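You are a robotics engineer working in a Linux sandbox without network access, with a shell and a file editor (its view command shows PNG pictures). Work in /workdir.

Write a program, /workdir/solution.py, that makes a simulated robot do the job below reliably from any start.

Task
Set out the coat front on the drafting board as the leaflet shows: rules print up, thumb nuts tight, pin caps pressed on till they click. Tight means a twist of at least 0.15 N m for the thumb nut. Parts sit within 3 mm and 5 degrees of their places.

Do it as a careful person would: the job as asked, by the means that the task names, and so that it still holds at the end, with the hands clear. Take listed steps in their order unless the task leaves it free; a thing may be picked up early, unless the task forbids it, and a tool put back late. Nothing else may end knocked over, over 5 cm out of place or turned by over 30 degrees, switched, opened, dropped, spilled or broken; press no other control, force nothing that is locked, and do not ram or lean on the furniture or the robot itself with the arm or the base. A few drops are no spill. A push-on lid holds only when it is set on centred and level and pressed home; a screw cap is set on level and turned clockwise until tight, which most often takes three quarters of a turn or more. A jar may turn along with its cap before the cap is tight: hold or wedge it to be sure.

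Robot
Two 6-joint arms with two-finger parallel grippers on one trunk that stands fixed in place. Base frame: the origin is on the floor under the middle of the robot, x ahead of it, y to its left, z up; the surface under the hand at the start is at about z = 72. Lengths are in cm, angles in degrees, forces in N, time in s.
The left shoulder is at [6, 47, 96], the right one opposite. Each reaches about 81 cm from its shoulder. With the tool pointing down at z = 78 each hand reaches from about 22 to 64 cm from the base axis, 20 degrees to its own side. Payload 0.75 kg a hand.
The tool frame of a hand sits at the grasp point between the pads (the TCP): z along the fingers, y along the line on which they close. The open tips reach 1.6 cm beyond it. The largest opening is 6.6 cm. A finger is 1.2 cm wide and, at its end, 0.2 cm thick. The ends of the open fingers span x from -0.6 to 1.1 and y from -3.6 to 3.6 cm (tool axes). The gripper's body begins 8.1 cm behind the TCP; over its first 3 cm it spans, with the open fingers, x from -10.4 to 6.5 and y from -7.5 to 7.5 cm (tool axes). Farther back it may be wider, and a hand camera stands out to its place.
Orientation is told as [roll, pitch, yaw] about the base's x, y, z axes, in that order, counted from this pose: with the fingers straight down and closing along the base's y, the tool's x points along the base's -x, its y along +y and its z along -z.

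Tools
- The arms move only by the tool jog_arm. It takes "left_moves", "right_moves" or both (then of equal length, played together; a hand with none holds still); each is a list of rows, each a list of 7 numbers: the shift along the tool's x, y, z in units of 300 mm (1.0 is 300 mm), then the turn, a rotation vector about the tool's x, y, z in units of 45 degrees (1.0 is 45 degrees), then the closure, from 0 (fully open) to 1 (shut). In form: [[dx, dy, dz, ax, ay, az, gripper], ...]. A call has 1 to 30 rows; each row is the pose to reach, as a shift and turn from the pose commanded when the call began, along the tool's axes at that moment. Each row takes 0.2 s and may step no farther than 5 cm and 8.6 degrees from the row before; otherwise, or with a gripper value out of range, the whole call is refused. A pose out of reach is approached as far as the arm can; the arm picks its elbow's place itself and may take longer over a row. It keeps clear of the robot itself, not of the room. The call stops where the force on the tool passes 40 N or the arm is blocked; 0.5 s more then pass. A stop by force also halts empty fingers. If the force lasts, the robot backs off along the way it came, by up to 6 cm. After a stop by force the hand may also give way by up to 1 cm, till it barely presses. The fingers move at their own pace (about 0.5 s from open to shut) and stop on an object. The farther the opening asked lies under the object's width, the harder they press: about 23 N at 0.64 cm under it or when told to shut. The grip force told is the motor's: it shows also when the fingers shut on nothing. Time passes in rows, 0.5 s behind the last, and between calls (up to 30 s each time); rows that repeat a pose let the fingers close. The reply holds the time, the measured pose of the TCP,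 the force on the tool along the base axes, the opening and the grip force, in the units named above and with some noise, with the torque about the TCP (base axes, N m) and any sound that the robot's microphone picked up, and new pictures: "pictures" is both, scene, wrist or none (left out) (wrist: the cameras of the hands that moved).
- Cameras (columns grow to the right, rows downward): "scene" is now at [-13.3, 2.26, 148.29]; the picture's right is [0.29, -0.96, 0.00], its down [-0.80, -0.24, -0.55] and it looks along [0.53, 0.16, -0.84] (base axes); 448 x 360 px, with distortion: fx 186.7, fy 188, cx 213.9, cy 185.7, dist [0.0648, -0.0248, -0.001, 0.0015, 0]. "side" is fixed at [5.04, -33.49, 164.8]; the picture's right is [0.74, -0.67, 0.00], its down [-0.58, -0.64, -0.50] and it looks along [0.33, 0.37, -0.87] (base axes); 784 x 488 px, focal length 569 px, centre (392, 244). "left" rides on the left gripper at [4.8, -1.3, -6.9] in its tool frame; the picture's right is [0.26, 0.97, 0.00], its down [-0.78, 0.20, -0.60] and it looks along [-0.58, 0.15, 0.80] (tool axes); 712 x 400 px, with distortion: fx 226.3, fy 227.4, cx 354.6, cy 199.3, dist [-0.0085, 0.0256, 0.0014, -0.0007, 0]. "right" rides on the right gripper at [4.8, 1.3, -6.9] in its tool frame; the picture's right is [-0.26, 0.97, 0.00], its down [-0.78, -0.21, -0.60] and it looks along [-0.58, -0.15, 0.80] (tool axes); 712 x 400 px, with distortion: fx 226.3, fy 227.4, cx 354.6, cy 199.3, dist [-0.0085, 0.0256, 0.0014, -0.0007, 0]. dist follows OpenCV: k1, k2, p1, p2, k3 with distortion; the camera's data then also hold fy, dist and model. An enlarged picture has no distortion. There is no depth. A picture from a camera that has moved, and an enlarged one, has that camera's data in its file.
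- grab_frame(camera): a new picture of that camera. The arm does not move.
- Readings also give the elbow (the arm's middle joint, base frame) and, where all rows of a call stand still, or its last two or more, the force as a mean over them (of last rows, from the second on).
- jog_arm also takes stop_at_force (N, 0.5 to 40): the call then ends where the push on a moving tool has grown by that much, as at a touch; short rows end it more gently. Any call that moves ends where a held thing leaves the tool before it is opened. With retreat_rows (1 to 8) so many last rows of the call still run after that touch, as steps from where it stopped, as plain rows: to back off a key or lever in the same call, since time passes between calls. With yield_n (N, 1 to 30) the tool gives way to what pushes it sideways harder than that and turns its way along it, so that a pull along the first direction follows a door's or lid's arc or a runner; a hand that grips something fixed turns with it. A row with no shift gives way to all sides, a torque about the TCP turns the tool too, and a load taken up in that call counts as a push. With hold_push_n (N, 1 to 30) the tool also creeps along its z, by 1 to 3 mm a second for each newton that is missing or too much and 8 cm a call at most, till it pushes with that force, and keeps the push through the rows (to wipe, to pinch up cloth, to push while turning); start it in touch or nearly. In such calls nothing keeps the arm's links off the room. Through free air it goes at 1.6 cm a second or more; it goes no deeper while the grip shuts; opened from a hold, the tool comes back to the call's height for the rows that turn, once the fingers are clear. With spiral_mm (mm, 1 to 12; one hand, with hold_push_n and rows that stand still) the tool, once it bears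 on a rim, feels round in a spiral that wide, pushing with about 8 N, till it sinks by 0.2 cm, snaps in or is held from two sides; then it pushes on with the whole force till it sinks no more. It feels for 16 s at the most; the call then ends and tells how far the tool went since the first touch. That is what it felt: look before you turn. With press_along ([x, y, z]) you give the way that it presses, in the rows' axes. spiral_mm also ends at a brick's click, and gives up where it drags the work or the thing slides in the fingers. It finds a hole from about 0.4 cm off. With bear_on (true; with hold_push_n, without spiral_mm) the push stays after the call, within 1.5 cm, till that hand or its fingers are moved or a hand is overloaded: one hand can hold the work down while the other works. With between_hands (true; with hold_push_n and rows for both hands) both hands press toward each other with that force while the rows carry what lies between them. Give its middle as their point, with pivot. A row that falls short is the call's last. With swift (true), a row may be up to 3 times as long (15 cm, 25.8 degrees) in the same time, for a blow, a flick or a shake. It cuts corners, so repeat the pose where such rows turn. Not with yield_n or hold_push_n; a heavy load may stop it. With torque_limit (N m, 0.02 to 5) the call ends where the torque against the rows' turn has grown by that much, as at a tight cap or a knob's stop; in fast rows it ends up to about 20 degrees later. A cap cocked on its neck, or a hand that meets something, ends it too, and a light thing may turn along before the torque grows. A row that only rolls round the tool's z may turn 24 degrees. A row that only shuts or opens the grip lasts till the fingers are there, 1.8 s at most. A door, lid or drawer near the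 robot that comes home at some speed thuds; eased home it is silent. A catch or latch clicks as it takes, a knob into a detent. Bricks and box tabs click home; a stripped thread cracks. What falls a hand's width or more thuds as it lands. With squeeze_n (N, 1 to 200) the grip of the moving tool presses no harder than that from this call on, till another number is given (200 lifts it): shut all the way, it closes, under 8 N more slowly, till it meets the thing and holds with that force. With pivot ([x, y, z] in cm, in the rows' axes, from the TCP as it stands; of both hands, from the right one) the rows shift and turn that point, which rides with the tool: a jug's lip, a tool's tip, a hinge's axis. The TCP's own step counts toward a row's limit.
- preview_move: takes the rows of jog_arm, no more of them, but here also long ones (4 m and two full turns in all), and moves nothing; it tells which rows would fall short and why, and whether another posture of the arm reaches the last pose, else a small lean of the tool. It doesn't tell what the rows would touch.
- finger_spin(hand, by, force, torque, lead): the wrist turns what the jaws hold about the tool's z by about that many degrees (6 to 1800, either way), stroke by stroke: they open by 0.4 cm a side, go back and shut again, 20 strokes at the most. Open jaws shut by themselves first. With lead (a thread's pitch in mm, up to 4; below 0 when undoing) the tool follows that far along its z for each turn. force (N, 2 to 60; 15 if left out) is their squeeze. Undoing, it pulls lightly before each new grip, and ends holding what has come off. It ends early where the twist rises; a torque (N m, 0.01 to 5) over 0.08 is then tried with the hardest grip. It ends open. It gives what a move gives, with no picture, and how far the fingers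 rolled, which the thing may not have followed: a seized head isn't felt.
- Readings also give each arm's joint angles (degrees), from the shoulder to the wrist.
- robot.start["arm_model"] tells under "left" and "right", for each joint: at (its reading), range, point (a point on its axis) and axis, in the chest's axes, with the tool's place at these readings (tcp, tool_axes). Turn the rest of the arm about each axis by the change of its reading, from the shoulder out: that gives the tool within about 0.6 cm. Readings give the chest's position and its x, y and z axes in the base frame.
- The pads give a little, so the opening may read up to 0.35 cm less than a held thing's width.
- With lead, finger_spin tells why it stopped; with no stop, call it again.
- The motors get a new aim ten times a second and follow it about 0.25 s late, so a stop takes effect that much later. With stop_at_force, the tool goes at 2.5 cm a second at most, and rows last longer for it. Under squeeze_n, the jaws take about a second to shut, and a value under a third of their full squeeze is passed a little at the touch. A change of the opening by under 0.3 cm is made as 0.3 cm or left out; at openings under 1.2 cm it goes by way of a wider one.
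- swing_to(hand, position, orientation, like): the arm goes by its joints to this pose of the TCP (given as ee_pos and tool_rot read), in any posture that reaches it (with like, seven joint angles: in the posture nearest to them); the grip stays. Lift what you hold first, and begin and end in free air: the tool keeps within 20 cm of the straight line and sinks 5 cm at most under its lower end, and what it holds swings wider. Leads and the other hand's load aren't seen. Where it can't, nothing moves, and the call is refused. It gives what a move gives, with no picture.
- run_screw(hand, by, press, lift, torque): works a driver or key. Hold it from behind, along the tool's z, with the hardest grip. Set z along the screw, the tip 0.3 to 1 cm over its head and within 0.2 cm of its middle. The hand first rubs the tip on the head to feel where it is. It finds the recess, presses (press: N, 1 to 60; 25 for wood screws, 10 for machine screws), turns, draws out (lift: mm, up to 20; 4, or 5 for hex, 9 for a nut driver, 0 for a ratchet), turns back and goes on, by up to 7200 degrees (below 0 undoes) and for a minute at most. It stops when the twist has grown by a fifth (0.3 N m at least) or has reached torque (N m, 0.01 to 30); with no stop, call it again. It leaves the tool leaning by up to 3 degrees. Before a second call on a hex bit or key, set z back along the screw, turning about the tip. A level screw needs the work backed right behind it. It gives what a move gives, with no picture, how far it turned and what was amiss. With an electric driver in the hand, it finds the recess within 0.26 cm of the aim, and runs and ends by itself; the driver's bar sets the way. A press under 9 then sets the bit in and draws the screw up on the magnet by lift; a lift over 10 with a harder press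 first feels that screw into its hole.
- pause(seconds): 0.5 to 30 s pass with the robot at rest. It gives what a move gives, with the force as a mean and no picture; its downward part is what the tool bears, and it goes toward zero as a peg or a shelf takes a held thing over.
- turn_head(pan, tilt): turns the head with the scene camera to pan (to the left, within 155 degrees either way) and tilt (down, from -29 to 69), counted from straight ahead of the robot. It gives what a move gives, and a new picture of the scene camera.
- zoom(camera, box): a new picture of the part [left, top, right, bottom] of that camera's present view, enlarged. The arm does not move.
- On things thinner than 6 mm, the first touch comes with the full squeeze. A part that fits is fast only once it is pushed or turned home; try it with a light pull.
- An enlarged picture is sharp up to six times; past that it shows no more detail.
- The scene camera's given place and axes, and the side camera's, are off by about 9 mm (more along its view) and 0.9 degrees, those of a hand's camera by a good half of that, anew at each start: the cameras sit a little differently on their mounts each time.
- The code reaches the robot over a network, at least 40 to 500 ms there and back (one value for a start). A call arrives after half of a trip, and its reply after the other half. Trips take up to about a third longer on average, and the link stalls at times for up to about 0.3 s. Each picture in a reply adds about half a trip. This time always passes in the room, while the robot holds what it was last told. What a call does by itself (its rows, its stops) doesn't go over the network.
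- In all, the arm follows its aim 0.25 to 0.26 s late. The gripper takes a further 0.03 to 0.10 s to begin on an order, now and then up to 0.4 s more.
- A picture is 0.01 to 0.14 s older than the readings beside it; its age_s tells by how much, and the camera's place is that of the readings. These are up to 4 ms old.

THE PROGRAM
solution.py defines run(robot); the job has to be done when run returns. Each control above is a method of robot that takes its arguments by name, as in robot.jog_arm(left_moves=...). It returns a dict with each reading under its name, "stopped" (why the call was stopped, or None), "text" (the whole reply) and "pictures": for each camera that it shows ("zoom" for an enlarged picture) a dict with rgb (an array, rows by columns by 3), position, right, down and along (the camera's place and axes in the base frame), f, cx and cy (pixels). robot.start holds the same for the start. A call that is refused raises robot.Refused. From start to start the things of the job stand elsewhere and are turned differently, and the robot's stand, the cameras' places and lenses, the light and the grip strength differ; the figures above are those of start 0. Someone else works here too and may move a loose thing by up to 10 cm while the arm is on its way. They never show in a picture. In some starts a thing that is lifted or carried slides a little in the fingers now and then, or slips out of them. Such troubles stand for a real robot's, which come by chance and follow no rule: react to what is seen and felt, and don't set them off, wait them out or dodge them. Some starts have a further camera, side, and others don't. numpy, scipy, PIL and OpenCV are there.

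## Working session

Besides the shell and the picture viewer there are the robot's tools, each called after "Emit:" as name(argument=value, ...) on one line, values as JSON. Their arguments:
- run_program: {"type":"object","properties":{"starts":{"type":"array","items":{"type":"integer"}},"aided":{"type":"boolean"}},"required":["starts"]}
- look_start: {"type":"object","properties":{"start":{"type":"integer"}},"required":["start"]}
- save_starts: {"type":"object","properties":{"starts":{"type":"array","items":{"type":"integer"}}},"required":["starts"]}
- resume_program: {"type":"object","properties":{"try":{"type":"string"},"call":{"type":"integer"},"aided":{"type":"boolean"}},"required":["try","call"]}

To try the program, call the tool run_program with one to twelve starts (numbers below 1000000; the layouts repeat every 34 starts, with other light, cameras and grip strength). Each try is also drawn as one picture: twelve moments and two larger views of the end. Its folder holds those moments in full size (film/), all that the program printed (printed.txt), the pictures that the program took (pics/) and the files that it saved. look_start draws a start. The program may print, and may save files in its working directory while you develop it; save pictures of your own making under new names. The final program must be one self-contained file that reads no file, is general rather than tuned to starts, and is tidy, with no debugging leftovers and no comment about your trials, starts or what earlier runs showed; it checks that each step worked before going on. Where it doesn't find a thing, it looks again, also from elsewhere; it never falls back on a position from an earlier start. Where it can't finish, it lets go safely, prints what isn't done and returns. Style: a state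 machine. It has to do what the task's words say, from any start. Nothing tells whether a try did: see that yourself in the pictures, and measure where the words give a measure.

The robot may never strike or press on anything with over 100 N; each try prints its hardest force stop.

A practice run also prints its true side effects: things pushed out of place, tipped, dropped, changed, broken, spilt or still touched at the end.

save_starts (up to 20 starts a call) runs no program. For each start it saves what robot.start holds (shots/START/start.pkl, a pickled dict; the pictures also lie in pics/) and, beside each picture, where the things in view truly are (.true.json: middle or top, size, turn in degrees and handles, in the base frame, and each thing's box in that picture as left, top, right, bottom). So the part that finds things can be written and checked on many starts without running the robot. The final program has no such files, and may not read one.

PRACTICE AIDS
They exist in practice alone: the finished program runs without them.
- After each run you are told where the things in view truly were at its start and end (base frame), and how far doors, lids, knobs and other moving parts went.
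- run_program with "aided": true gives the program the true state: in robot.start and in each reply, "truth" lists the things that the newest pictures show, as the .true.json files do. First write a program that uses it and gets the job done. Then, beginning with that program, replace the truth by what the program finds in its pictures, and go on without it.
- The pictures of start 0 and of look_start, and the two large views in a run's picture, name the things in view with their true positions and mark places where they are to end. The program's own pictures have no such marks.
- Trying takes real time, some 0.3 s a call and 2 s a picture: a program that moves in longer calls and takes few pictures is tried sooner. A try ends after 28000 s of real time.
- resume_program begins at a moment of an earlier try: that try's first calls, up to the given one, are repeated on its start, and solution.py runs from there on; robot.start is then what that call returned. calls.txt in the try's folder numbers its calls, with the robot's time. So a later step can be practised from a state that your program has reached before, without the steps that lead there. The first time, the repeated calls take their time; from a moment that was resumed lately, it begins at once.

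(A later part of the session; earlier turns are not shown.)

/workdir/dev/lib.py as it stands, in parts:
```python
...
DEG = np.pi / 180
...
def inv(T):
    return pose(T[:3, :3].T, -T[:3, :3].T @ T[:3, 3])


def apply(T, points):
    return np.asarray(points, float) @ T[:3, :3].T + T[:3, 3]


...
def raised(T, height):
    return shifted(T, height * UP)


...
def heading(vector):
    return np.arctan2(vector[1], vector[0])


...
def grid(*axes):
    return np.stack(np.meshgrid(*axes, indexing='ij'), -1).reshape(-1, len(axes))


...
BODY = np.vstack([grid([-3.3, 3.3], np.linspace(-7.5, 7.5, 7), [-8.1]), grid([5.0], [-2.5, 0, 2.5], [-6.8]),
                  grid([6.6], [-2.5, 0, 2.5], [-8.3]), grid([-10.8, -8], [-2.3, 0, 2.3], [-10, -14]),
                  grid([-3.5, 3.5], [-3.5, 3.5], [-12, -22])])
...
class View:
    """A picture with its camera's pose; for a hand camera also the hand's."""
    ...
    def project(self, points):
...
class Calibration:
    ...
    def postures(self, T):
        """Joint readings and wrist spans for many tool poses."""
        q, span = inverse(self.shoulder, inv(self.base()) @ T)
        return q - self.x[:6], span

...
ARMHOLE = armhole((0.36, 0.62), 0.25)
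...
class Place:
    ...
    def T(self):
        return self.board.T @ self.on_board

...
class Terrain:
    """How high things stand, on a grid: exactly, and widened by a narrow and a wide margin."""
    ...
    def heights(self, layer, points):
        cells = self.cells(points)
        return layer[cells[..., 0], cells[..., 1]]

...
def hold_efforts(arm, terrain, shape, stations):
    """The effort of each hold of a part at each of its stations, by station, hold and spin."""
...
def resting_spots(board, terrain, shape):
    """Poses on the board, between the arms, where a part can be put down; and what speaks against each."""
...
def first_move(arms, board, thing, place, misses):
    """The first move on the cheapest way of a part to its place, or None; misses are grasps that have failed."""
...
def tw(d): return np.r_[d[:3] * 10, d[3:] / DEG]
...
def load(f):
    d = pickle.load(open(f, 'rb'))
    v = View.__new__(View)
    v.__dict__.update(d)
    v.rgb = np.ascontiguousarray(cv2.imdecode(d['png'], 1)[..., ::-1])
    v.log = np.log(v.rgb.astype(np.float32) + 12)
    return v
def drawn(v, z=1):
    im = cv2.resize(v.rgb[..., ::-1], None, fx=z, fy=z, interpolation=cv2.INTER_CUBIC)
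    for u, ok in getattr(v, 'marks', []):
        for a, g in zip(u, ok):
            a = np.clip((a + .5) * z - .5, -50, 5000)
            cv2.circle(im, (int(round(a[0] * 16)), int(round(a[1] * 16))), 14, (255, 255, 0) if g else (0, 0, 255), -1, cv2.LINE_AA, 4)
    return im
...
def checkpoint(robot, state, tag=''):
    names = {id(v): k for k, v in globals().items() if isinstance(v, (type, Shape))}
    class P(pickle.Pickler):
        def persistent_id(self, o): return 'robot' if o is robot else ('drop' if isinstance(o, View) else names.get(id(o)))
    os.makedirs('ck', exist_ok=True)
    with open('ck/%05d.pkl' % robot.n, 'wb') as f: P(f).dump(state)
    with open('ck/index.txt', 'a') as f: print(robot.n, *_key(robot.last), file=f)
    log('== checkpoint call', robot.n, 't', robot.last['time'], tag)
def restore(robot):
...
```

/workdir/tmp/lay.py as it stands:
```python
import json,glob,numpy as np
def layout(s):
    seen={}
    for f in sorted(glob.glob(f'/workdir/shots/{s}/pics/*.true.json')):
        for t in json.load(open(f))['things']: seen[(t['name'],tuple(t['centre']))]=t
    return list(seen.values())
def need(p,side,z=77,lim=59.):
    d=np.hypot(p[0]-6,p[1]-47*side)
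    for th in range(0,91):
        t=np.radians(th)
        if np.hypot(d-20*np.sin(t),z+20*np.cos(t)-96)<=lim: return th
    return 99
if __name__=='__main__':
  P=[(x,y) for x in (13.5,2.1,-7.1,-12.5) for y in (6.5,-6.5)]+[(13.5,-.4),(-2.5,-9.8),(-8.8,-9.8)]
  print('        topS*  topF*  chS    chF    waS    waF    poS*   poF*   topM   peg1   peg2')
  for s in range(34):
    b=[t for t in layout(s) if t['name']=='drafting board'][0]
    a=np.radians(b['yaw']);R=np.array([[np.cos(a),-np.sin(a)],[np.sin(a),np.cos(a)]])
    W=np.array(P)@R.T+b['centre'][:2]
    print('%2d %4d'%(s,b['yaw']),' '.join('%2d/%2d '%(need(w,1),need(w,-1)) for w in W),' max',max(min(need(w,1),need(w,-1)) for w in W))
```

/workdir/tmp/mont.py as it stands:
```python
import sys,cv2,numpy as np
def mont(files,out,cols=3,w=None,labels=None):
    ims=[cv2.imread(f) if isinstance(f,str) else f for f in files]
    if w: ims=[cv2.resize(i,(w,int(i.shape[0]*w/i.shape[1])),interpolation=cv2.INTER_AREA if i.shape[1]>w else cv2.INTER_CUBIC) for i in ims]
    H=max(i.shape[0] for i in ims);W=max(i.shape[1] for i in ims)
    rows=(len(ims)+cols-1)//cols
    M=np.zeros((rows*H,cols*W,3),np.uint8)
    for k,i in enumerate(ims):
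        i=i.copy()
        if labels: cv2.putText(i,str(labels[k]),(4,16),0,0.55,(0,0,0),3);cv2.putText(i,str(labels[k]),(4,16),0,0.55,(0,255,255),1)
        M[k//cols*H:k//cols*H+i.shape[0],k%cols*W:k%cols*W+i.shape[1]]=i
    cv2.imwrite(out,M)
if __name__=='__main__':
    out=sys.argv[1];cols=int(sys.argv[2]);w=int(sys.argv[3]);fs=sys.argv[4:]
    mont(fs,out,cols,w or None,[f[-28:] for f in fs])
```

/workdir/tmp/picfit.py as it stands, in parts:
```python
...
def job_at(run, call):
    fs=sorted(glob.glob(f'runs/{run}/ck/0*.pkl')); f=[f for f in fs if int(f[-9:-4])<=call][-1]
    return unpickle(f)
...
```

```bash
cd /workdir && show(){ awk -v a=$2 -v b=$3 '/^#[0-9]+ /{n=substr($1,2)+0; on=(n>=a&&n<=b); if(on) printf "\n%s %s %s", $1,$2,substr($0,index($0,"{")+15,14)} on&&/^left_(ee_pos|tool_rot|opening|ft_torque|contact_force)/{sub(/^left_[a-z_]*:/,""); printf "%s",$0} on&&/^stopped/{printf " %s",substr($0,1,70)}' runs/032_start$1/text.txt; echo; }; show 27 1163 1181; show 27 1189 1191; n=$(sed -n "1,20133p" runs/032_start0/text.txt | grep -oE "^#[0-9]+" | tail -1 | tr -d '#'); show 0 $((n-9)) $n
```

```text
#1163 jog_arm (1, [0.0028, - [53.79, 26.64, 77.13] [2.9, -0.7, 70.8] [12.9, -5.5, -4.1] [0.09, 0.09, -0.17] 3.93
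#1164 jog_arm (1, [0.015, 0. [53.66, 26.58, 77.16] [3.0, -0.4, 70.4] [10.1, -3.8, -5.2] [0.02, -0.14, 0.08] 3.93
#1165 jog_arm (1, [-0.0027,  [53.74, 26.56, 77.28] [2.9, -0.6, 70.3] [-11.3, 6.1, 2.3] [-0.12, -0.06, -0.12] 3.93
#1166 jog_arm (2, [0.0, 0.0, [53.77, 26.57, 77.29] [2.9, -0.9, 70.8] [-8.7, 5.2, 1.8] [-0.24, -0.07, -0.11] 2.33
#1167 jog_arm (25, [0.0245,  [53.49, 25.81, 77.23] [-2.6, 0.4, -109.0] [-0.3, -0.9, -5.3] [-0.1, -0.22, 0.3] 2.33
#1168 jog_arm (2, [0.0, 0.0, [53.44, 25.79, 77.23] [-2.7, 0.3, -109.0] [-4.2, 1.1, 0.5] [0.02, -0.12, 0.05] 3.93
#1169 jog_arm (1, [0.0, 0.0, [53.44, 25.79, 77.23] [-2.7, 0.3, -109.0] [-2.6, 1.6, -0.3] [0.02, -0.13, 0.04] 3.93
#1170 zoom t', 'box': [27
#1171 jog_arm (26, [0.039, 0 [53.79, 26.64, 77.16] [2.9, -0.5, 70.2] [13.8, -6.4, -5.5] [0.06, 0.07, -0.14] 3.93
#1172 jog_arm (2, [0.0, 0.0, [53.79, 26.65, 77.17] [2.9, -0.5, 70.4] [8.1, -3.6, -0.4] [-0.16, -0.05, -0.11] 2.32
#1173 jog_arm (26, [0.0395,  [53.85, 26.64, 77.17] [2.7, 0.0, 61.9] [8.0, -3.4, 1.7] [0.0, 0.22, -0.32] 2.32 stopped in row 3 (left hand): the torque grew by the amount asked; the
#1174 jog_arm (2, [0.0, 0.0, [53.95, 26.6, 77.16] [2.4, -0.1, 62.0] [5.4, -2.4, -0.2] [0.05, 0.1, 0.02] 3.9
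#1175 jog_arm (1, [0.0, 0.0, [53.95, 26.6, 77.15] [2.4, -0.1, 62.0] [5.0, -1.8, -1.5] [0.0, 0.08, 0.01] 3.9
#1176 zoom t', 'box': [28
#1177 jog_arm (2, [0.0113, 0 [53.66, 26.54, 77.13] [3.0, -0.4, 70.8] [5.4, -0.8, -3.1] [0.01, -0.16, -0.19] 3.9
#1178 jog_arm (1, [-0.017, - [53.68, 26.59, 77.15] [3.0, -0.6, 70.7] [5.1, -3.5, -3.5] [0.01, 0.12, 0.1] 3.9
#1179 jog_arm (2, [0.0, 0.0, [53.73, 26.58, 77.18] [2.8, -0.6, 70.6] [-0.4, -1.0, -0.3] [0.0, -0.21, 0.07] 2.41
#1180 jog_arm (17, [0.0339,  [55.45, 27.23, 77.44] [0.7, 0.0, 18.4] [7.5, -2.9, 0.2] [0.06, 0.1, -0.02] 0.0 stopped in row 8 (left hand): the held thing left the tool; the comman
#1181 jog_arm (2, [0.0, 0.0, [55.57, 27.18, 77.43] [0.5, -0.2, 18.4] [9.4, -3.5, -0.9] [0.07, 0.13, 0.01] 3.9

#1189 jog_arm (4, [-0.0001,  [53.59, 26.62, 77.53] [2.6, -0.6, 70.8] [1.7, -0.3, 3.6] [0.02, 0.16, 0.2] 3.9
#1190 jog_arm (2, [0.0, 0.0, [53.55, 26.66, 77.49] [2.7, -0.7, 70.6] [-3.6, 2.1, 4.2] [0.02, -0.05, 0.14] 2.45
#1191 jog_arm (25, [0.0252,  [55.11, 27.54, 77.64] [1.5, 0.4, 25.6] [9.1, -2.5, -0.4] [0.1, 0.07, -0.17] 0.0 stopped in row 8 (left hand): the held thing left the tool; the comman

#957 jog_arm (2, [0.0, 0.0, [37.37, 26.12, 77.91] [0.7, 1.0, 59.0] [7.0, -4.8, 0.1] [0.05, 0.31, -0.11] 2.31
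#958 jog_arm (25, [0.0376,  [37.54, 25.97, 77.91] [0.0, 1.3, 33.6] [2.9, -1.4, 2.5] [0.08, 0.26, -0.31] 2.31 stopped in row 5 (left hand): the torque grew by the amount asked; the
#959 jog_arm (2, [0.0, 0.0, [37.54, 25.96, 77.91] [0.0, 1.3, 34.4] [0.6, 0.0, 1.5] [-0.02, 0.07, -0.07] 3.93
#960 jog_arm (1, [0.0, 0.0, [37.54, 25.96, 77.91] [0.0, 1.3, 34.4] [1.0, -0.5, 1.6] [-0.01, 0.08, -0.06] 3.93
#961 zoom t', 'box': [29
#962 jog_arm (4, [0.0104, 0 [37.27, 26.04, 77.75] [0.7, 1.3, 59.4] [7.5, -3.8, -5.8] [-0.01, -0.01, -0.14] 3.93
#963 jog_arm (1, [-0.014, - [37.38, 26.31, 77.8] [0.8, 1.2, 59.3] [-0.3, -0.5, -6.2] [0.03, 0.06, 0.13] 3.93
#964 jog_arm (1, [0.0192, - [37.39, 26.02, 77.93] [0.4, 1.2, 58.7] [1.8, -0.9, -6.2] [0.09, 0.07, 0.01] 3.93
#965 jog_arm (2, [0.0, 0.0, [37.31, 26.02, 77.92] [0.6, 1.2, 58.6] [-0.7, 1.7, -1.4] [-0.09, -0.19, 0.12] 2.5
#966 jog_arm (25, [0.0204,  [36.69, 23.63, 78.13] [0.3, -2.1, -106.6] [2.6, -2.2, 0.3] [0.05, 0.1, 0.02] 0.0 stopped in row 23 (left hand): the held thing left the tool; the comma
```

```bash
cd /workdir && ./lg 032_start2 "RUN_DOWN|TIGHTEN|sunk|True \[|INSERT (thumb|pocket)|CHECK pocket|plan.*sweep [1-9]" 80 | sed 's/== checkpoint call//; s/, idle/ i/; s/, merit/ m/; s/  sunk to//' | cut -c1-110
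```

```text
  INSERT pocket rule 0 True off 0.14 height 0.25 of 0.85 [0.03 0.25]
CHECK pocket rule 0.92 [ 0.94 -0.78 -0.44  0.63 -0.75  0.24]
plan left final [13.5  6.5  1.5] tilts [25, 25] hold [-0.23  0.    2.27] sweep 120 [3.28 1.14 2.15 0.  ]
plan left final [13.5  6.5  1.5] tilts [25, 25] hold [-0.23  0.    2.27] sweep 120 [4.66 2.52 2.15 0.  ]
plan right transfer [-15. -10.   0.] tilts [0, 0] hold [0.33 0.   2.25] sweep 30 [4.82 0.04 0.01 4.77]
plan left final [13.5  6.5  1.5] tilts [10, 10] hold [0.11 0.   2.29] sweep 100 [1.77 0.17 1.6  0.  ]
  INSERT thumb nut 0 True off 0.01 height 0.59 of 0.72 [0.59]
 791 t 1305.6 RUN_DOWN 8 thumb nut
 5.36 mm i 0 m 0.93
 2.72 mm i 0 m 0.95
 1.30 mm i 0 m 0.92
plan right transfer [-15. -10.   0.] tilts [0, 0] hold [0.33 0.   2.25] sweep 30 [7.98 0.   0.01 7.97]
plan left final [13.5 -6.5  1. ] tilts [25, 25] hold [-0.23  0.    2.27] sweep 50 [4.97 1.13 3.84 0.  ]
  INSERT thumb nut 0 True off 0.03 height 0.59 of 0.72 [0.59]
 928 t 1599.8 RUN_DOWN 8 thumb nut
 4.94 mm i 0 m 0.97
 2.66 mm i 0 m 0.97
 1.57 mm i 0 m 0.97
 1.35 mm i 50 m 0.96
plan right transfer [-15. -10.   0.] tilts [0, 0] hold [0.33 0.   2.25] sweep 30 [3.74 0.01 0.01 3.71]
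plan left final [-12.5   6.5   1. ] tilts [0, 0] hold [0.33 0.   2.25] sweep 180 [0.71 0.   0.71 0.  ]
  INSERT thumb nut 0 True off 0.04 height 0.61 of 0.72 [0.61]
 1139 t 1960.0 RUN_DOWN 8 thumb nut
 4.86 mm i 0 m 0.92
 1.78 mm i 0 m 0.88
 1.22 mm i 0 m 0.92
plan right final [-12.5  -6.5   1. ] tilts [10, 10] hold [0.11 0.   2.29] sweep 120 [1.72 0.28 1.44 0.  ]
  INSERT thumb nut 0 True off 0.02 height 0.59 of 0.72 [0.59]
 1218 t 2171.9 RUN_DOWN 8 thumb nut
 4.78 mm i 0 m 0.97
 2.05 mm i 0 m 0.96
  stroke 9 of 120 True [-0.76  0.36  0.55] [ -9.3 -16.6  -0.6] [0.1, -0.12, -0.29] 2.35 
 2.28 mm i 9 m 0.93
  stroke 23 of 120 True [-1.49  0.4  -1.62] [ -9.4 -15.9  -1.4] [0.18, -0.14, -0.33] 2.35 
 2.56 mm i 31 m 0.97
 1285 t 2335.4 TIGHTEN 9 thumb nut
  stroke 56 of 100 True [ 0.47  0.1  -0.32] [ 6.9 -3.2 -0.4] [-0.07, 0.14, -0.42] 2.32 
 0.33 mm i 0 m 0.89
  stroke 14 of 100 True [ 0.51  0.31 -1.39] [-8.3  5.4 -1.3] [-0.06, -0.06, -0.41] 2.35 
 0.06 mm i 14 m 0.93
 1318 t 2406.1 TIGHTEN 10 thumb nut
 0.79 mm i 0 m 0.96
 -0.00 mm i 0 m 0.97
  stroke 15 of 50 True [1.71 0.   0.47] [-2.8  3.2 -1.6] [-0.19, 0.01, -0.52] 2.35 
 -0.02 mm i 115 m 0.97
  stroke 18 of 50 True [0.75 0.22 1.63] [-13.3  12.1  -0.8] [-0.17, -0.14, -0.25] 2.35 
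 -0.12 mm i 134 m 0.93
 1399 t 2544.3 TIGHTEN 11 thumb nut
 0.59 mm i 0 m 0.96
  stroke 127 of 180 True [ 0.2   0.9  -0.24] [ 2.2 -0.1  0. ] [0.04, 0.13, -0.21] 2.32 
 0.33 mm i 127 m 0.84
  stroke 18 of 180 True [-0.04  0.58 -0.38] [ 1.3 -0.1  0.4] [0.01, -0.07, -0.31] 2.48 
 0.28 mm i 0 m 0.87
```

```bash
cd /workdir && awk '/checkpoint call 1139/{on=1} /checkpoint call 1285/{on=0} on' runs/032_start2/out.txt | grep -E "refit|checkpoint|INSERT" | cut -c1-100; cat tmp/v2.py | head -20
```

```text
== checkpoint call 1139 t 1960.0 RUN_DOWN 8 thumb nut
194 thumb nut refit 0.92 1.00 [ 0.08  0.19 -0.23 -0.05  0.08  0.56]
195 thumb nut refit 0.88 1.00 [ 0.02  0.18 -0.08 -0.01  0.08  5.92]
196 thumb nut refit 0.92 1.00 [-0.02  0.21 -0.06 -0.06  0.05  6.39]
== checkpoint call 1190 t 2130.6 CHOOSE 8 thumb nut
== checkpoint call 1190 t 2130.6 PLAN 8 thumb nut
197 thumb nut refit 0.97 1.00 [-1.01 -2.3  -0.68 -0.11 -0.15 -0.38]
198 thumb nut refit 0.91 1.00 [-0.69  1.77  0.01  0.75 -1.1  -0.34]
== checkpoint call 1205 t 2161.1 INSERT 8 thumb nut
199 thumb nut refit 0.89 1.00 [ 0.27 -0.03 -0.16  0.   -0.07 -0.  ]
200 thumb nut refit 0.91 1.00 [-0.28  0.23 -0.45 -0.25  0.09 -3.63]
  INSERT thumb nut 0 True off 0.02 height 0.59 of 0.72 [0.59]
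== checkpoint call 1218 t 2171.9 RUN_DOWN 8 thumb nut
201 thumb nut refit 0.97 1.00 [-0.37  0.19 -0.15 -0.22 -0.05  7.69]
202 thumb nut refit 0.96 1.00 [-0.35  0.18 -0.06 -0.39 -0.11 10.52]
203 thumb nut refit 0.93 1.00 [ 0.25 -0.07  0.26 -0.16  0.17  9.12]
204 thumb nut refit 0.97 1.00 [ 0.25 -0.32  0.34 -0.13  0.05  9.66]
import sys,glob,os
os.environ['OFFLINE']='1'
sys.path[:0]=['dev','tmp']
from lib import *
from mont import mont
fs=[f for p in sys.argv[3:] for f in sorted(glob.glob(p))]
mont([drawn(load(f)) for f in fs],'tmp/m1.png',int(sys.argv[1]),int(sys.argv[2]) or None,[f[5:8]+f[14:].replace('/v/',' ')[:-4] for f in fs])
```

```bash
cd /workdir && ls runs/032_start2/pics | tail -3; python3 - <<'E'
import json,glob
fs=sorted(glob.glob('/workdir/runs/032_start2/pics/*.json'))
d=json.load(open(fs[300])); print(fs[300],{k:d[k] for k in d if k in('time','time_s','age_s')}, list(d))
E
python3 tmp/v2.py 3 420 'runs/032_start2/v/019[4689]*' 'runs/032_start2/v/020[0-4]*'
```

```text
987_left.png
988_zoom.json
988_zoom.png
/workdir/runs/032_start2/pics/1857_right.json {'age_s': 0.042} ['position', 'right', 'down', 'along', 'f', 'cx', 'cy', 'fy', 'dist', 'model', 'age_s']
```

View /workdir/tmp/m1.png

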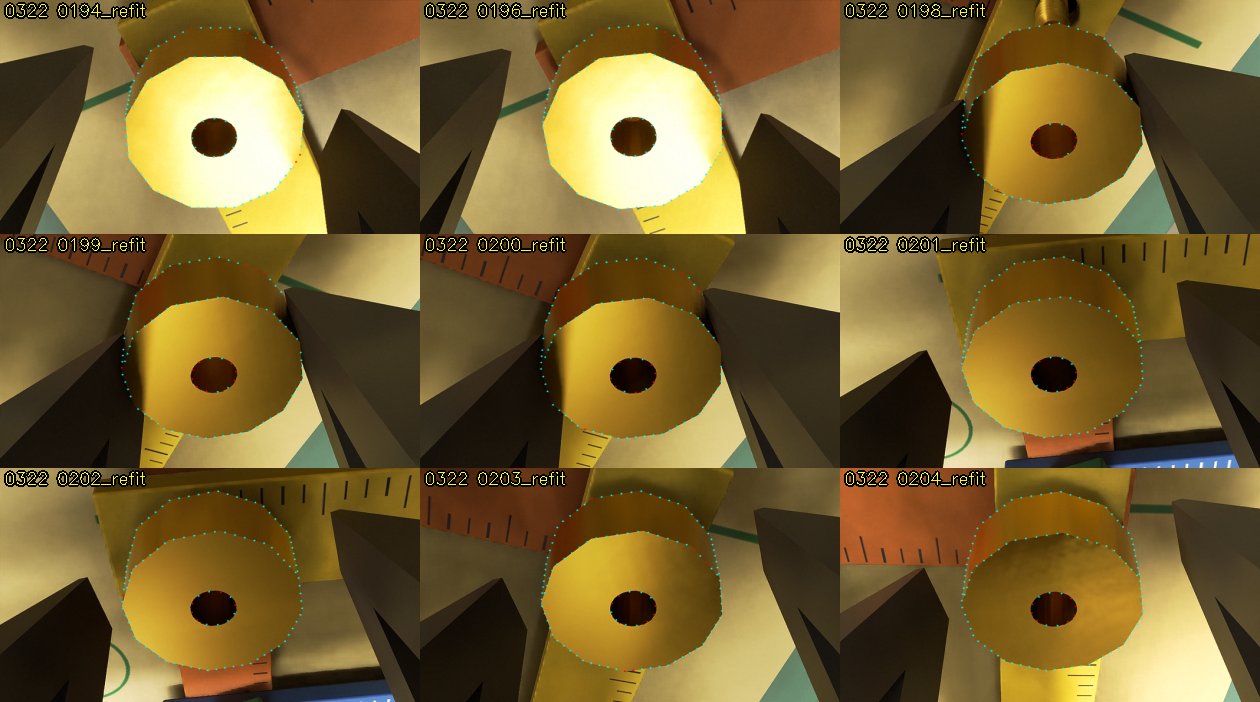

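```bash
cd /workdir && cat tmp/picfit.py; ls runs/032_start2/pics/*.png | sed 's/.*\///' | sort -n | awk -F_ '{printf "%s%s ",$1,substr($2,1,1)}' | cut -c900-1900
```

```text
import sys,glob,os,json
os.environ['OFFLINE']='1'
sys.path[:0]=['dev','tmp']
from lib import *
def job_at(run, call):
    fs=sorted(glob.glob(f'runs/{run}/ck/0*.pkl')); f=[f for f in fs if int(f[-9:-4])<=call][-1]
    return unpickle(f)
def pic_view(run, f, job):
    d=json.load(open(f[:-4]+'.json')); d['rgb']=cv2.imread(f)[...,::-1]
    v=View(d); arm=[a for a in job.hands.arms if a.name in f][0]
    told=v.told@inv(arm.mount); v.q=inverse(arm.shoulder,told)[0]; v.mount=arm.mount; v.opening=3.0
    arm.load=None; arm.place_view(v); return v
if __name__=='__main__':
    run=sys.argv[1]
    for f in sorted(glob.glob(f'runs/{run}/pics/*_left.png')+glob.glob(f'runs/{run}/pics/*_right.png'), key=lambda f:int(os.path.basename(f).split('_')[0])):
        n=int(os.path.basename(f).split('_')[0])
        if not int(sys.argv[2])<=n<=int(sys.argv[3]): continue
        job=job_at(run,n); v=pic_view(run,f,job)
        b=fit_edges(v,job.board,job.board.T,stiffness(.5,1),(6,3,2)); v.camera=job.board.T@inv(b.T)@v.camera; v.tool=job.board.T@inv(b.T)@v.tool
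        th=[t for t in job.things if t.shape.name==sys.argv[4] and t.place][0]
        fit=th.shape.fit(v,th.T,th.shape.doubt(th.T,.05,.3,3),(6,3,2))
        if fit.in_sight>.5: print(n,os.path.basename(f),b.agreeing,'%.2f %.2f'%(fit.merit,fit.in_sight),(apply(fit.T,th.shape.holes)-apply(th.T,th.shape.holes))[:,2]*10, apply(inv(job.board.T)@th.T,th.shape.holes)[:,1])
 648l 650l 657l 659l 676l 680l 684r 686r 694r 699r 700r 704l 717r 722l 738r 742l 752l 755l 766l 770l 771l 772z 785r 786z 790l 791z 805r 806z 807r 808z 815r 816z 820r 824r 825z 829l 830z 837l 838z 841l 842z 847l 848z 868l 869z 913l 914z 941l 942z 948r 949z 956r 957z 961r 968l 969z 977l 978z 981l 982z 987l 988z 1024l 1025z 1110l 1111z 1149l 1150z 1155l 1156z 1162r 1163z 1172r 1173z 1179r 1185l 1186z 1192l 1193z 1196l 1197z 1202l 1203z 1212l 1213z 1247l 1248z 1253l 1254z 1261r 1262z 1270r 1271z 1274r 1275z 1283r 1284z 1300r 1301z 1335r 1336z 1341r 1342z 1350r 1351z 1357l 1377l 1378z 1383l 1384z 1387l 1416l 1417z 1442l 1443z 1456l 1457z 1465l 1466z 1469l 1481l 1482z 1487l 1488z 1495l 1496z 1499l 1500z 1510l 1511z 1513l 1514z 1523l 1524z 1527l 1540l 1541z 1551l 1552z 1554l 1555z 1562l 1563z 1566l 1578r 1579z 1588r 1589z 1592r 1593z 1602r 1603z 1609l 1625r 1626z 1627r 1628z 1639r 1640z 1646r 1652l 1653z 1664l 1665z 1668l 1669z 1675l 1676z 1680l 1694r 1695z 1703r 1704z 1707r 1708z 1716r 1717z 
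```

```bash
cd /workdir && python3 tmp/picfit.py 032_start2 600 1460 "pocket rule" 2>&1 | tail -40 | cut -c1-90; grep -E "checkpoint|SET_DOWN" runs/032_start2/out.txt | awk '$4>540 && $4<1300 {printf "%s %s %s|", $4,$7,$9}'
```

```text
606 606_left.png 253 0.01 0.84 [-2.27 -2.1 ] [-6.5  6.5]
630 630_right.png 92 0.21 0.80 [-0.67  0.73] [-6.5  6.5]
633 633_right.png 65 0.17 0.80 [-0.39  0.27] [-6.5  6.5]
641 641_right.png 93 0.91 0.83 [0.22 1.08] [-6.5  6.5]
647 647_left.png 261 0.81 1.00 [ 4.02 -0.34] [-6.5  6.5]
770 770_left.png 281 0.95 0.69 [ 3.46 -0.23] [-6.5  6.5]
1192 1192_left.png 86 0.41 0.51 [4.63 0.69] [-6.5  6.5]
1196 1196_left.png 88 0.32 0.51 [4.83 2.07] [-6.5  6.5]
1300 1300_right.png 197 0.33 0.56 [ 1.57 -2.81] [-6.5  6.5]
1335 1335_right.png 196 0.39 0.51 [ 1.25 -1.52] [-6.5  6.5]
1341 1341_right.png 100 0.46 0.61 [ 1.83 -0.76] [-6.5  6.5]
1350 1350_right.png 126 0.58 1.00 [ 1.47 -0.02] [-6.5  6.5]
556 CHOOSE waist|560 PLAN pocket|571 PLAN pocket|579 INSERT pocket|596 CHOOSE pocket|597 PLAN lapel|605 INSERT lapel|628 CHOOSE lapel|632 PLAN armhole|644 CHOOSE armhole|644 SEARCH armhole|646 CHOOSE armhole|647 PLAN armhole|664 PLAN armhole|684 PLAN armhole|698 INSERT armhole|715 CHOOSE armhole|715 PLAN thumb|731 PLAN thumb|750 PLAN thumb|760  |769 PLAN thumb|782 INSERT thumb|791 RUN_DOWN thumb|884 CHOOSE thumb|884 PLAN thumb|897  |903 PLAN thumb|918 INSERT thumb|928 RUN_DOWN thumb|1094 CHOOSE thumb|1094 PLAN thumb|1109  |1117 PLAN thumb|1129 INSERT thumb|1139 RUN_DOWN thumb|1190 CHOOSE thumb|1190 PLAN thumb|1205 INSERT thumb|1218 RUN_DOWN thumb|1285 CHOOSE thumb|1285 TIGHTEN thumb|
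```

```bash
cd /workdir && grep -h "^CHECK" runs/032_*/out.txt | grep -v -E "peg|nut|cap" | tr -d '[]' | awk '{a=$7;b=$10; m=(a>b)?a:b; printf "%s:%.1f ", substr($2,1,3), m}'; echo; grep -B8 -A10 "SETBACK in CHECK long" runs/032_start0/out.txt | grep -E "INSERT|CHECK|locate|plan|!!" | cut -c1-150;  grep -h "^CHECK button" runs/032_*/out.txt | tr -d '[]' | awk '{printf "%s/%.1f ", $4,$7}'
```

```text
lon:0.1 lon:7.2 top:1.4 che:-0.5 wai:-0.2 poc:0.0 lap:-0.4 arm:2.7 lon:-1.1 lon:-0.0 top:-0.2 che:-1.4 wai:-1.1 poc:-0.9 lap:-0.2 arm:0.6 lon:0.3 lon:0.0 che:-0.6 top:-0.5 poc:0.5 wai:-1.2 lap:-0.9 arm:0.8 lon:0.1 lon:-1.3 che:0.0 top:-0.1 poc:-0.2 wai:-0.9 lap:-0.4 arm:0.3 lon:-0.1 lon:-0.5 che:-0.7 top:-0.4 poc:-0.8 wai:-0.9 lap:-0.8 arm:1.2 lon:-0.1 lon:-0.2 che:-1.5 top:-0.6 poc:1.6 wai:-1.1 lap:-0.5 arm:-0.3 lon:-1.5 lon:-0.1 top:-0.3 che:1.2 wai:-0.3 poc:0.2 lap:1.0 arm:0.3 lon:-0.6 lon:-0.7 top:-0.6 che:-0.9 wai:-0.8 poc:-1.4 lap:0.5 arm:0.5 lon:-1.0 lon:-0.6 che:0.1 top:-0.4 poc:1.3 wai:-0.8 lap:-0.7 arm:0.1 lon:-0.2 lon:-0.5 che:-0.8 top:-0.3 poc:-1.1 wai:-1.2 lap:0.0 arm:0.5 lon:-1.2 lon:-0.3 che:-0.8 top:-0.6 poc:-1.2 wai:-1.4 lap:-0.8 arm:0.0 lon:-1.2 lon:-1.3 top:-0.4 
  INSERT long rule 0 True off 0.19 height 0.35 of 1.35 [0.35 0.34 0.33 0.31]
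== CHECK call 212 t 369.1
CHECK long rule 0.91 [ 0.75 -0.06  7.21  0.58 -0.07  5.78  0.28 -0.07  3.34 -0.09 -0.08  0.32]
!! SETBACK in CHECK long rule -> LOCATE
62 long rule locate 0.97 1.00 [37.07 12.09 74.39] [ 0.41  0.81  3.89 -1.98  0.18  0.14]
63 top rule locate 0.98 1.00 [44.82 35.44 73.53] [-0.15 -0.03  0.33  0.01  0.09  0.03]
plan left final [13.5  0.   0.5] tilts [5, 5] hold [-2.59  0.    1.57] sweep 0 [1.07 0.18 0.9  0.  ]
0.85/-0.5 0.85/-0.0 0.91/0.0 0.91/0.3 0.91/-1.4 0.77/-0.5 0.90/0.0 0.91/0.3 0.91/0.3 0.88/1.8 0.86/-0.6 0.90/-0.3 0.91/-0.5 0.91/0.3 0.94/-0.3 0.90/-0.3 0.93/-0.1 0.91/0.2 
```

```bash
cd /workdir && echo "--19"; grep -B9 -A1 "MISHAP" runs/032_start19/out.txt | grep -E "refit|locate|plan|down|shut|!!" | cut -c1-170; grep -A14 "MISHAP" runs/032_start19/out.txt | tail -12 | grep -E "refit|locate|plan|down|shut|!!" | cut -c1-170; echo "--1"; grep -B14 -A1 "MISHAP" runs/032_start1/out.txt | cut -c1-150
```

```text
--19
152 lapel rule refit 0.92 1.00 [-0.42 -0.07 -1.19  0.36  0.1   0.2 ]
153 armhole template locate 0.96 1.00 [ 55.93 -32.35  73.59] [ 0.18 -0.58 -0.2   1.    0.68 -0.04]
plan right final [7.8 6.5 1. ] tilts [30, 30] hold [-2.02 -3.47  1.46] sweep 0 [6.98 4.01 2.97 0.  ]
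154 armhole template refit 0.80 0.63 [ 0.32 -0.05 -1.08  0.6   0.9   0.01]
!! MISHAP stopped in row 4 (right hand): the force on the tool passed its limit at 40 N (the readings are from after the stop); the commanded pose is now the measured one
!! SETBACK in PICK armhole template -> RECOVER
155 armhole template locate 0.97 0.91 [ 55.94 -32.28  73.58] [-0.24  0.89  1.3   0.71  0.25  0.1 ]
plan right final [7.8 6.5 1. ] tilts [30, 30] hold [-2.02 -3.47  1.46] sweep 0 [7.01 4.05 2.96 0.  ]
156 armhole template refit 0.81 0.62 [-0.09 -0.74 -0.91  0.58  1.04 -0.16]
!! MISHAP stopped in row 4 (right hand): the force on the tool passed its limit at 49 N (the readings are from after the stop); the commanded pose is now the measured one
!! SETBACK in PICK armhole template -> RECOVER
157 armhole template locate 0.96 1.00 [ 55.92 -32.36  73.62] [-0.23 -0.02  1.61  0.68  0.62  0.05]
plan right final [7.8 6.5 1. ] tilts [30, 30] hold [-2.02 -3.47  1.46] sweep 0 [6.94 3.98 2.96 0.  ]
158 armhole template refit 0.79 0.63 [-0.13 -0.02 -1.42  0.64  1.14 -0.05]
  down [ 9.03 -2.06 25.24  0.24 -2.68 -0.09] [13.1 -0.9 11.7]
!! SETBACK in PICK armhole template -> LOCATE
159 armhole template locate 0.86 1.00 [ 55.97 -32.37  73.6 ] [ 0.63 -0.06  1.5   1.29  1.17 -0.01]
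--1
  INSERT thumb nut 2 True off 0.11 height 0.82 of 0.72 [0.82]
247 thumb nut refit 0.83 1.00 [ 0.08  0.19  0.31  0.77 -0.17  0.33]
   board 144 126 [ 0.03 -0.02 -0.06 -0.1  -0.08  0.01]
    z 1.00 [-0.4  -0.29  2.69] off 0.49 [-19.2 -16.1   3.1] 
    z 1.00 [-0.24 -0.07  1.9 ] off 0.25 [-21.4 -15.2   2.5] 
    z 1.00 [1.45 0.48 1.46] off 1.53 [-19.3 -14.7   3.1] 
    z 1.00 [ 1.09 -0.43 -0.55] off 1.17 [-1.7 -3.3  2.7] 
    z 1.00 [-0.95 -0.73 -3.77] off 1.20 [22.4 16.7 -7.1] 
    z 1.00 [-2.14 -1.27 -1.83] off 2.48 [11.3  9.  -5.5] 
    z 1.00 [-2.08 -1.51 -3.75] off 2.56 [19.  14.  -3.9] 
    z 1.00 [-2.13 -1.53 -3.65] off 2.62 [ 1.5  0.2 -4.3] 
    z 1.00 [-2.02 -1.35 -3.83] off 2.43 [10.7  8.2 -4.4] 
    z 1.00 [-1.93 -1.27 -3.56] off 2.31 [16.  11.7 -7.4] 
    z 0.70 [-1.95 -1.15 -0.65] off 2.27 [-6.4 -5.1  4.7] 
!! MISHAP stopped in row 1 (right hand): the force on the tool passed its limit at 40 N (the readings are from after the stop); the commanded pose is 
!! SETBACK in INSERT thumb nut -> RECOVER
```

```bash
cd /workdir && python3 - <<'E'
import sys; sys.path[:0]=['tmp']
from picfit import *
from mont import mont
ims=[drawn(load(f)) for f in (glob.glob('runs/032_start19/v/0154*')[0],glob.glob('runs/032_start19/v/0153*')[0])]
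for c in ('side','scene'): ims.append(cv2.imread(f'shots/19/pics/000_{c}.png'))
mont(ims,'tmp/m1.png',2,640,['pre','loc','side','scene'])
E
./lg 032_start19 "^plan|armhole template (refit|locate)|down|!!" 400 | grep -A22 "159 armhole" | cut -c1-140
```

```text
159 armhole template locate 0.86 1.00 [ 55.97 -32.37  73.6 ] [ 0.63 -0.06  1.5   1.29  1.17 -0.01]
plan right final [7.8 6.5 1. ] tilts [35, 35] hold [-3.25 -2.85  1.78] sweep 0 [8.03 5.47 2.55 0.  ]
160 armhole template refit 0.84 0.80 [-1.28  0.81 -0.21  0.39  0.49  0.14]
  down [ 0.99  0.77  6.74  0.24 -0.25  0.36] [14.6  0.5 -2.6]
!! SETBACK in PICK armhole template -> LOCATE
161 armhole template locate 0.96 0.91 [ 55.94 -32.27  73.57] [ 0.88  0.27  0.32  0.64  0.35 -0.02]
plan right transfer [12.94 -8.49  0.  ] tilts [5, 5] hold [-0.33 -3.19  1.62] sweep 0 [8.45 0.35 0.2  7.9 ]
162 armhole template refit 0.96 0.87 [ 0.08 -0.49 -0.27  0.07 -0.19 -0.05]
  down [-0.52  0.22 -0.88  0.2   0.1  -0.03] [-6.7 -1.   5.4]
163 armhole template refit 0.36 0.52 [ 0.4  -0.73 -1.19 -1.51  0.32  1.21]
!! SETBACK in SET_DOWN armhole template -> LOCATE
164 armhole template locate 0.98 0.95 [42.88 -7.2  74.02] [-0.45 -0.45  0.24  0.43  0.68  1.63]
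plan right final [7.8 6.5 1. ] tilts [30, 30] hold [-2.02 -3.47  1.46] sweep 0 [4.83 1.88 2.95 0.  ]
165 armhole template refit 0.94 0.62 [-0.69 -0.32 -1.22  1.33  0.24 -0.04]
  down [ 1.69  0.98  1.53  0.34 -0.07 -0.12] [-1.4  0.5  7. ]
166 armhole template refit 0.92 0.46 [-1.31 -2.36  1.11 -0.3   0.35 -2.98]
167 armhole template refit 0.92 0.46 [-0.27  0.25 -0.33  0.23 -0.09 -0.25]
168 armhole template refit 0.86 0.45 [-0.34  0.01 -0.82  0.73 -0.52 -0.09]
169 armhole template refit 0.98 1.00 [ 0.37  0.79 -0.33 -0.01  0.05 -0.54]
plan right transfer [  7.5 -10.    0. ] tilts [5, 5] hold [0.22 0.   2.27] sweep 30 [4.77 0.04 0.07 4.67]
  down [0.39 0.12 0.86 0.15 0.07 0.1 ] [ 9.4  7.9 -5.4]
!! SETBACK in SET_DOWN thumb nut -> PLAN
plan left final [-12.5   6.5   1. ] tilts [10, 10] hold [0.11 0.   2.29] sweep 110 [1.67 0.16 1.51 0.  ]
```

View /workdir/tmp/m1.png

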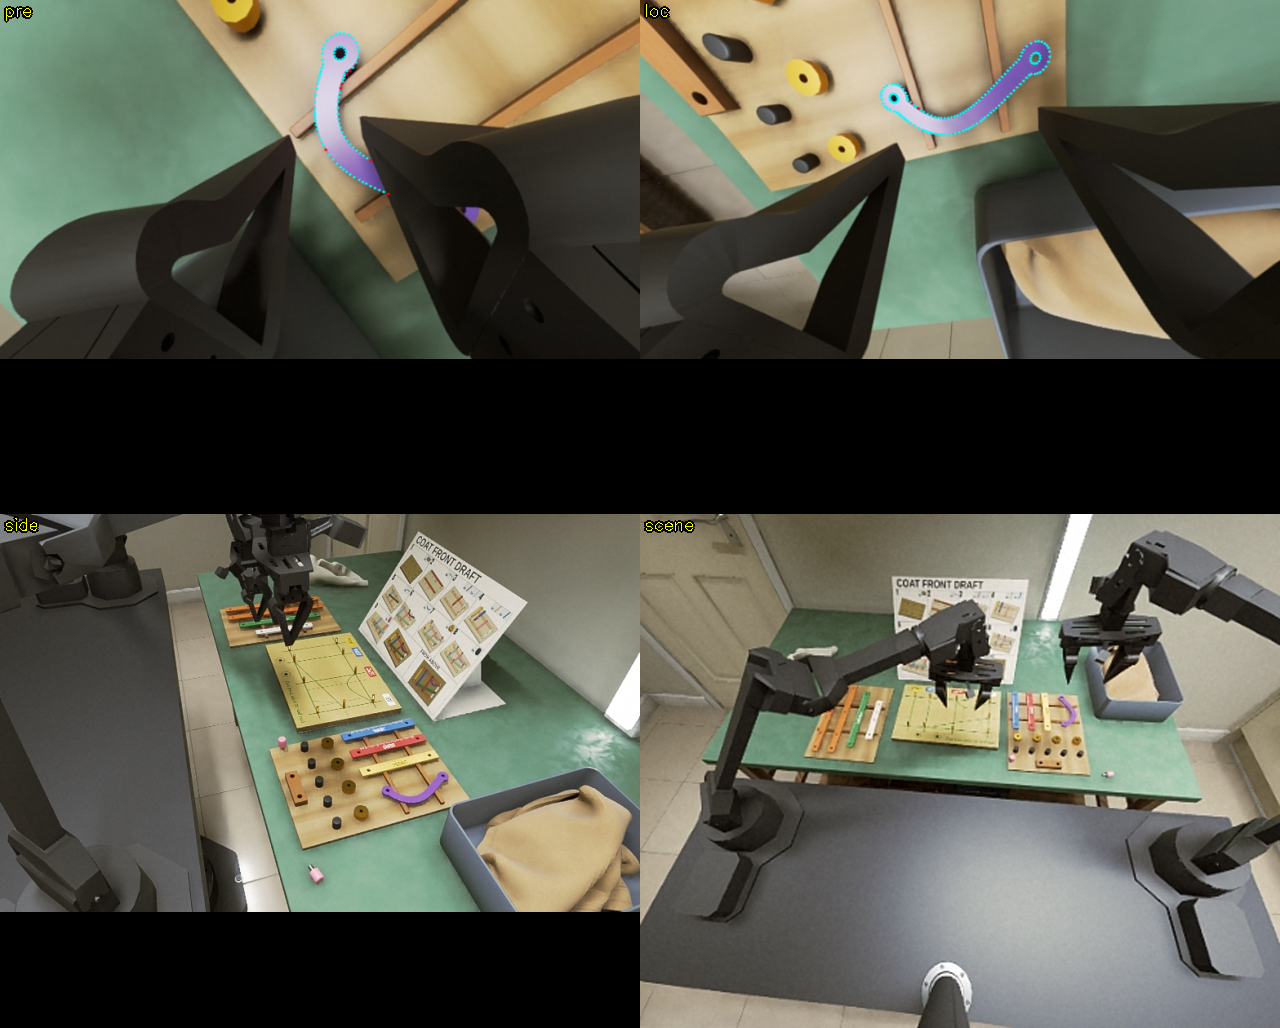

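```bash
cd /workdir && cat > tmp/bin1.py <<'E'
import sys; sys.path[:0]=['tmp']
from picfit import *
from mont import mont
from lay import layout
ims=[];names=[]
for s in range(34):
    st=pickle.load(open(f'shots/{s}/start.pkl','rb'))
    v=View(st['pictures']['scene']); v.camera=v.told
    P=grid(np.arange(95,15,-.5),np.arange(90,-85,-.5),[74.]).reshape(160,350,3)
    u=v.project(P.reshape(-1,3)).reshape(160,350,2).astype(np.float32)
    ims.append(cv2.remap(v.rgb[...,::-1],u[...,0],u[...,1],cv2.INTER_LINEAR)); names.append(str(s))
mont(ims,'tmp/m1.png',4,350,names)
E
python3 tmp/bin1.py
```

```text
(no output)
```

View /workdir/tmp/m1.png

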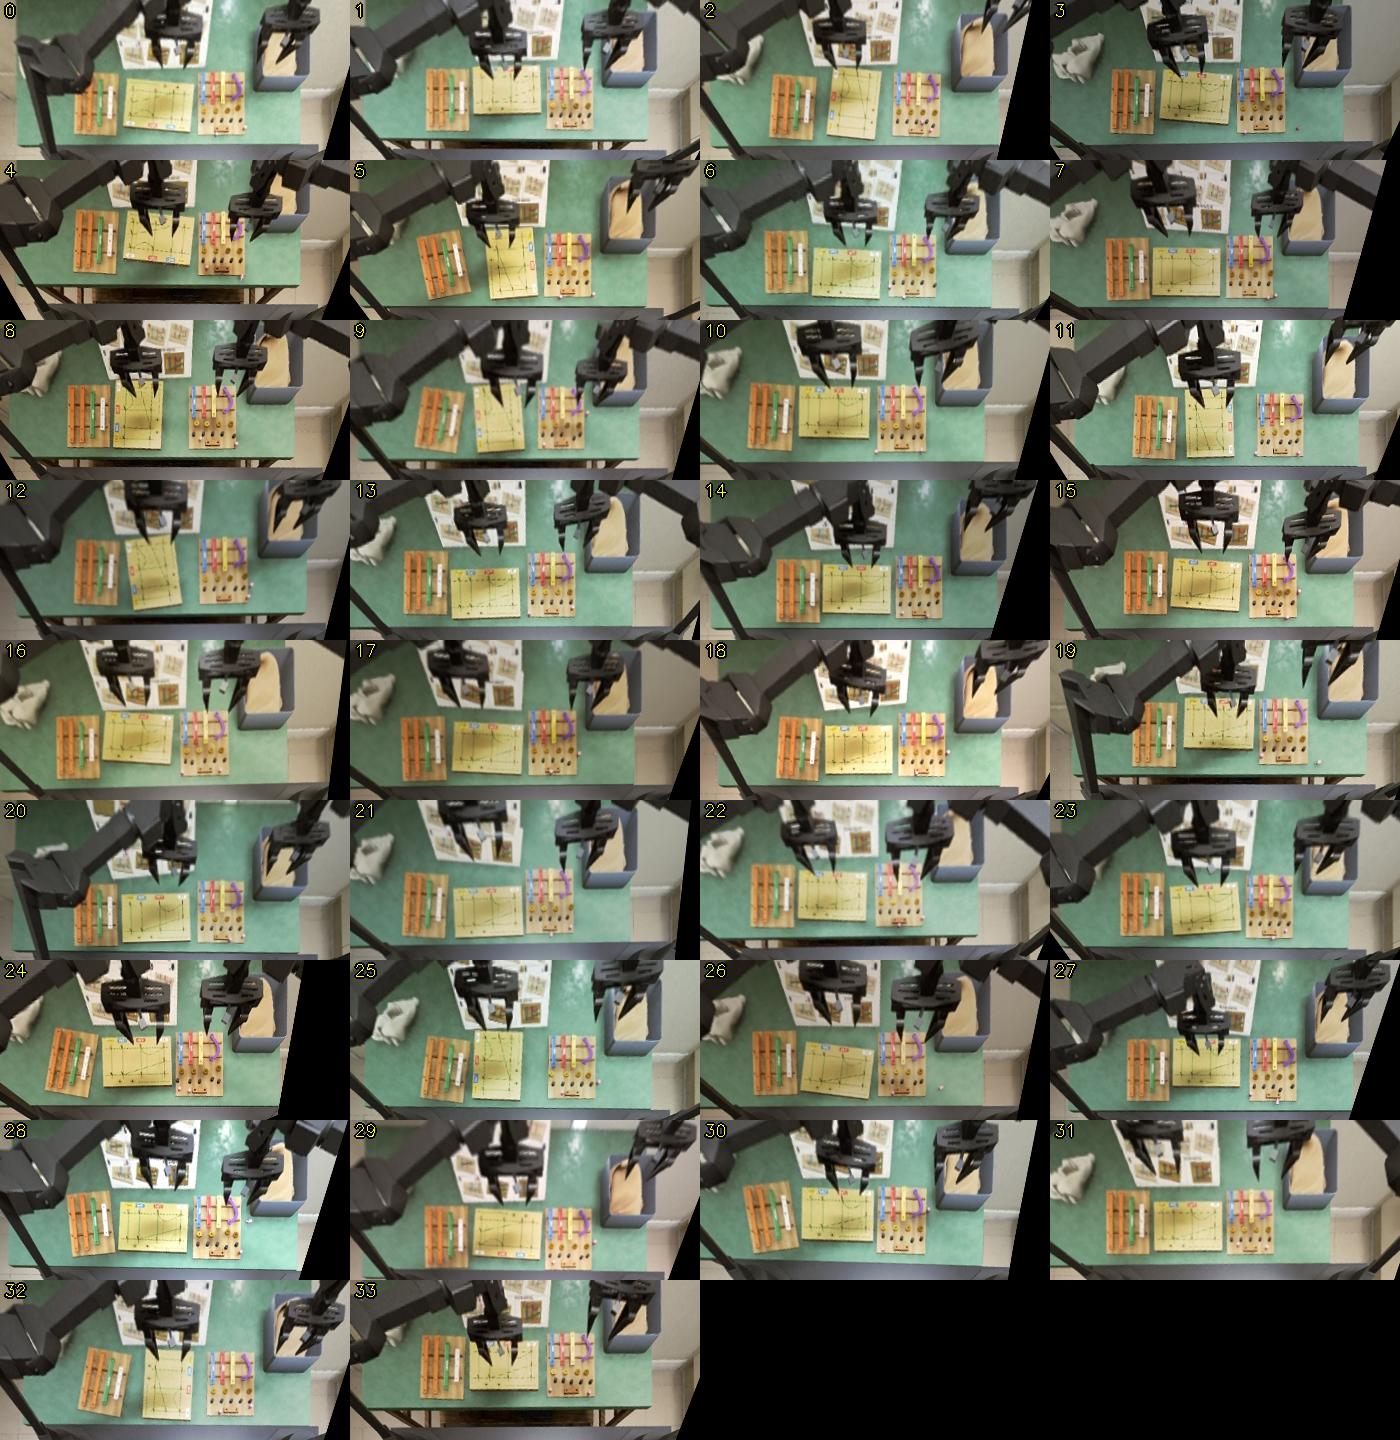

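```bash
cd /workdir && cat > tmp/bin2.py <<'E'
import sys; sys.path[:0]=['tmp']
from picfit import *
from scipy.optimize import least_squares
st=pickle.load(open('shots/19/start.pkl','rb'))
vs=[View(st['pictures'][c]) for c in ('side','scene')]
for v in vs: v.camera=v.told
for px in ([(540,372),(323.4,132.3)],):
    r=least_squares(lambda p:np.concatenate([v.project(p)-u for v,u in zip(vs,px)]),[55,-45,80]); print(r.x,r.fun)
job=job_at('032_start19',int(sys.argv[1]))
print(job.thing.shape.name, job.thing.middle, job.board.T[:2,3])
m=first_move(job.hands.arms,job.board,job.thing,job.place,[])
G=raised(m.source@m.hold,2.5); B=apply(G,BODY); print(B[np.argsort(B[:,2])][:12].round(1).tolist())
ter=Terrain(job.board,without=job.thing); print(ter.heights(ter.unknown,B[np.argsort(B[:,2])][:12]))
print(apply(job.thing.T,ARMHOLE.hull)[:,1].min())
E
python3 tmp/bin2.py $(grep "PLAN 7 armhole" runs/032_start19/out.txt | head -1 | awk '{print $4}')
```

```text
[ 54.33 -43.38  79.4 ] [ 0.82 -0.99  0.97  4.35]
armhole template [ 55.65 -33.95  73.82] [51.83  5.5 ]
[[65.8, -44.1, 80.8], [66.8, -42.1, 80.8], [67.8, -40.0, 80.8], [63.6, -43.1, 82.2], [64.6, -41.0, 82.2], [65.6, -38.9, 82.2], [56.8, -45.6, 82.9], [57.9, -43.3, 82.9], [59.0, -41.1, 82.9], [60.1, -38.8, 82.9], [61.2, -36.6, 82.9], [62.3, -34.3, 82.9]]
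[84. 84. 84. 84. 84. 84. 84. 84. 84. 84. 84. 84.]
-36.35062249445001
```

```bash
cd /workdir && cat > tmp/pl3.py <<'E'
import sys; sys.path[:0]=['tmp']
from picfit import *
job=job_at(sys.argv[1],int(sys.argv[2])); th=job.thing; sh=th.shape; board=job.board
print(sh.name,th.middle,'board',board.T[:2,3],heading(board.T[:2,0])/DEG,'place',job.place.T[:2,3])
ter=Terrain(board,without=th)
spots,_=resting_spots(board,ter,sh)
print(len(spots),'spots; board y',np.unique(np.round((inv(board.T)@spots)[:,1,3])))
for arm in job.hands.arms:
    print(arm.name,tw(arm.calibration.x[12:]),arm.calibration.x[:6]/DEG)
    c=hold_efforts(arm,ter,sh,np.array([th.T]+job.place.poses)); print('  src/place',c.min((1,2)))
    c=hold_efforts(arm,ter,sh,spots).min((1,2)); print('  spots ok',np.isfinite(c).sum(),c.min())
    for nm,S in (('src',th.T),):
        T=(S@sh.holds).reshape(-1,4,4); q,span=arm.calibration.postures(T); k=span.argmin(); print('  min span',span.min(),q[k]/DEG)
E
python3 tmp/pl3.py 032_start8 191
```

```text
chest rule [ 54.75 -11.69  73.82] board [48.63 21.27] -2.2825466029879053 place [50.72 21.19]
124 spots; board y [-10.  -3.  -1.   0.   1.   2.   3.]
left [ -9.6  -10.85  -0.99   0.04   0.02  -0.2 ] [-0.32  0.01 -0.29  0.23 -2.23 -0.77]
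  src/place [inf  0.  0.]
  spots ok 124 0.00039127703778985657
  min span 63.75570854376028 [-65.35  86.22  11.51  49.33  69.16 100.68]
right [-15.78 -11.4   -0.91   0.12  -0.2   -0.45] [-0.7   0.28 -0.39  1.87 -0.94 -0.32]
  src/place [0.05  inf  inf]
  spots ok 2 6.434448768372377
  min span 45.7331358118158 [ 55.14  48.7   93.59 -88.14  39.13 -53.07]
```

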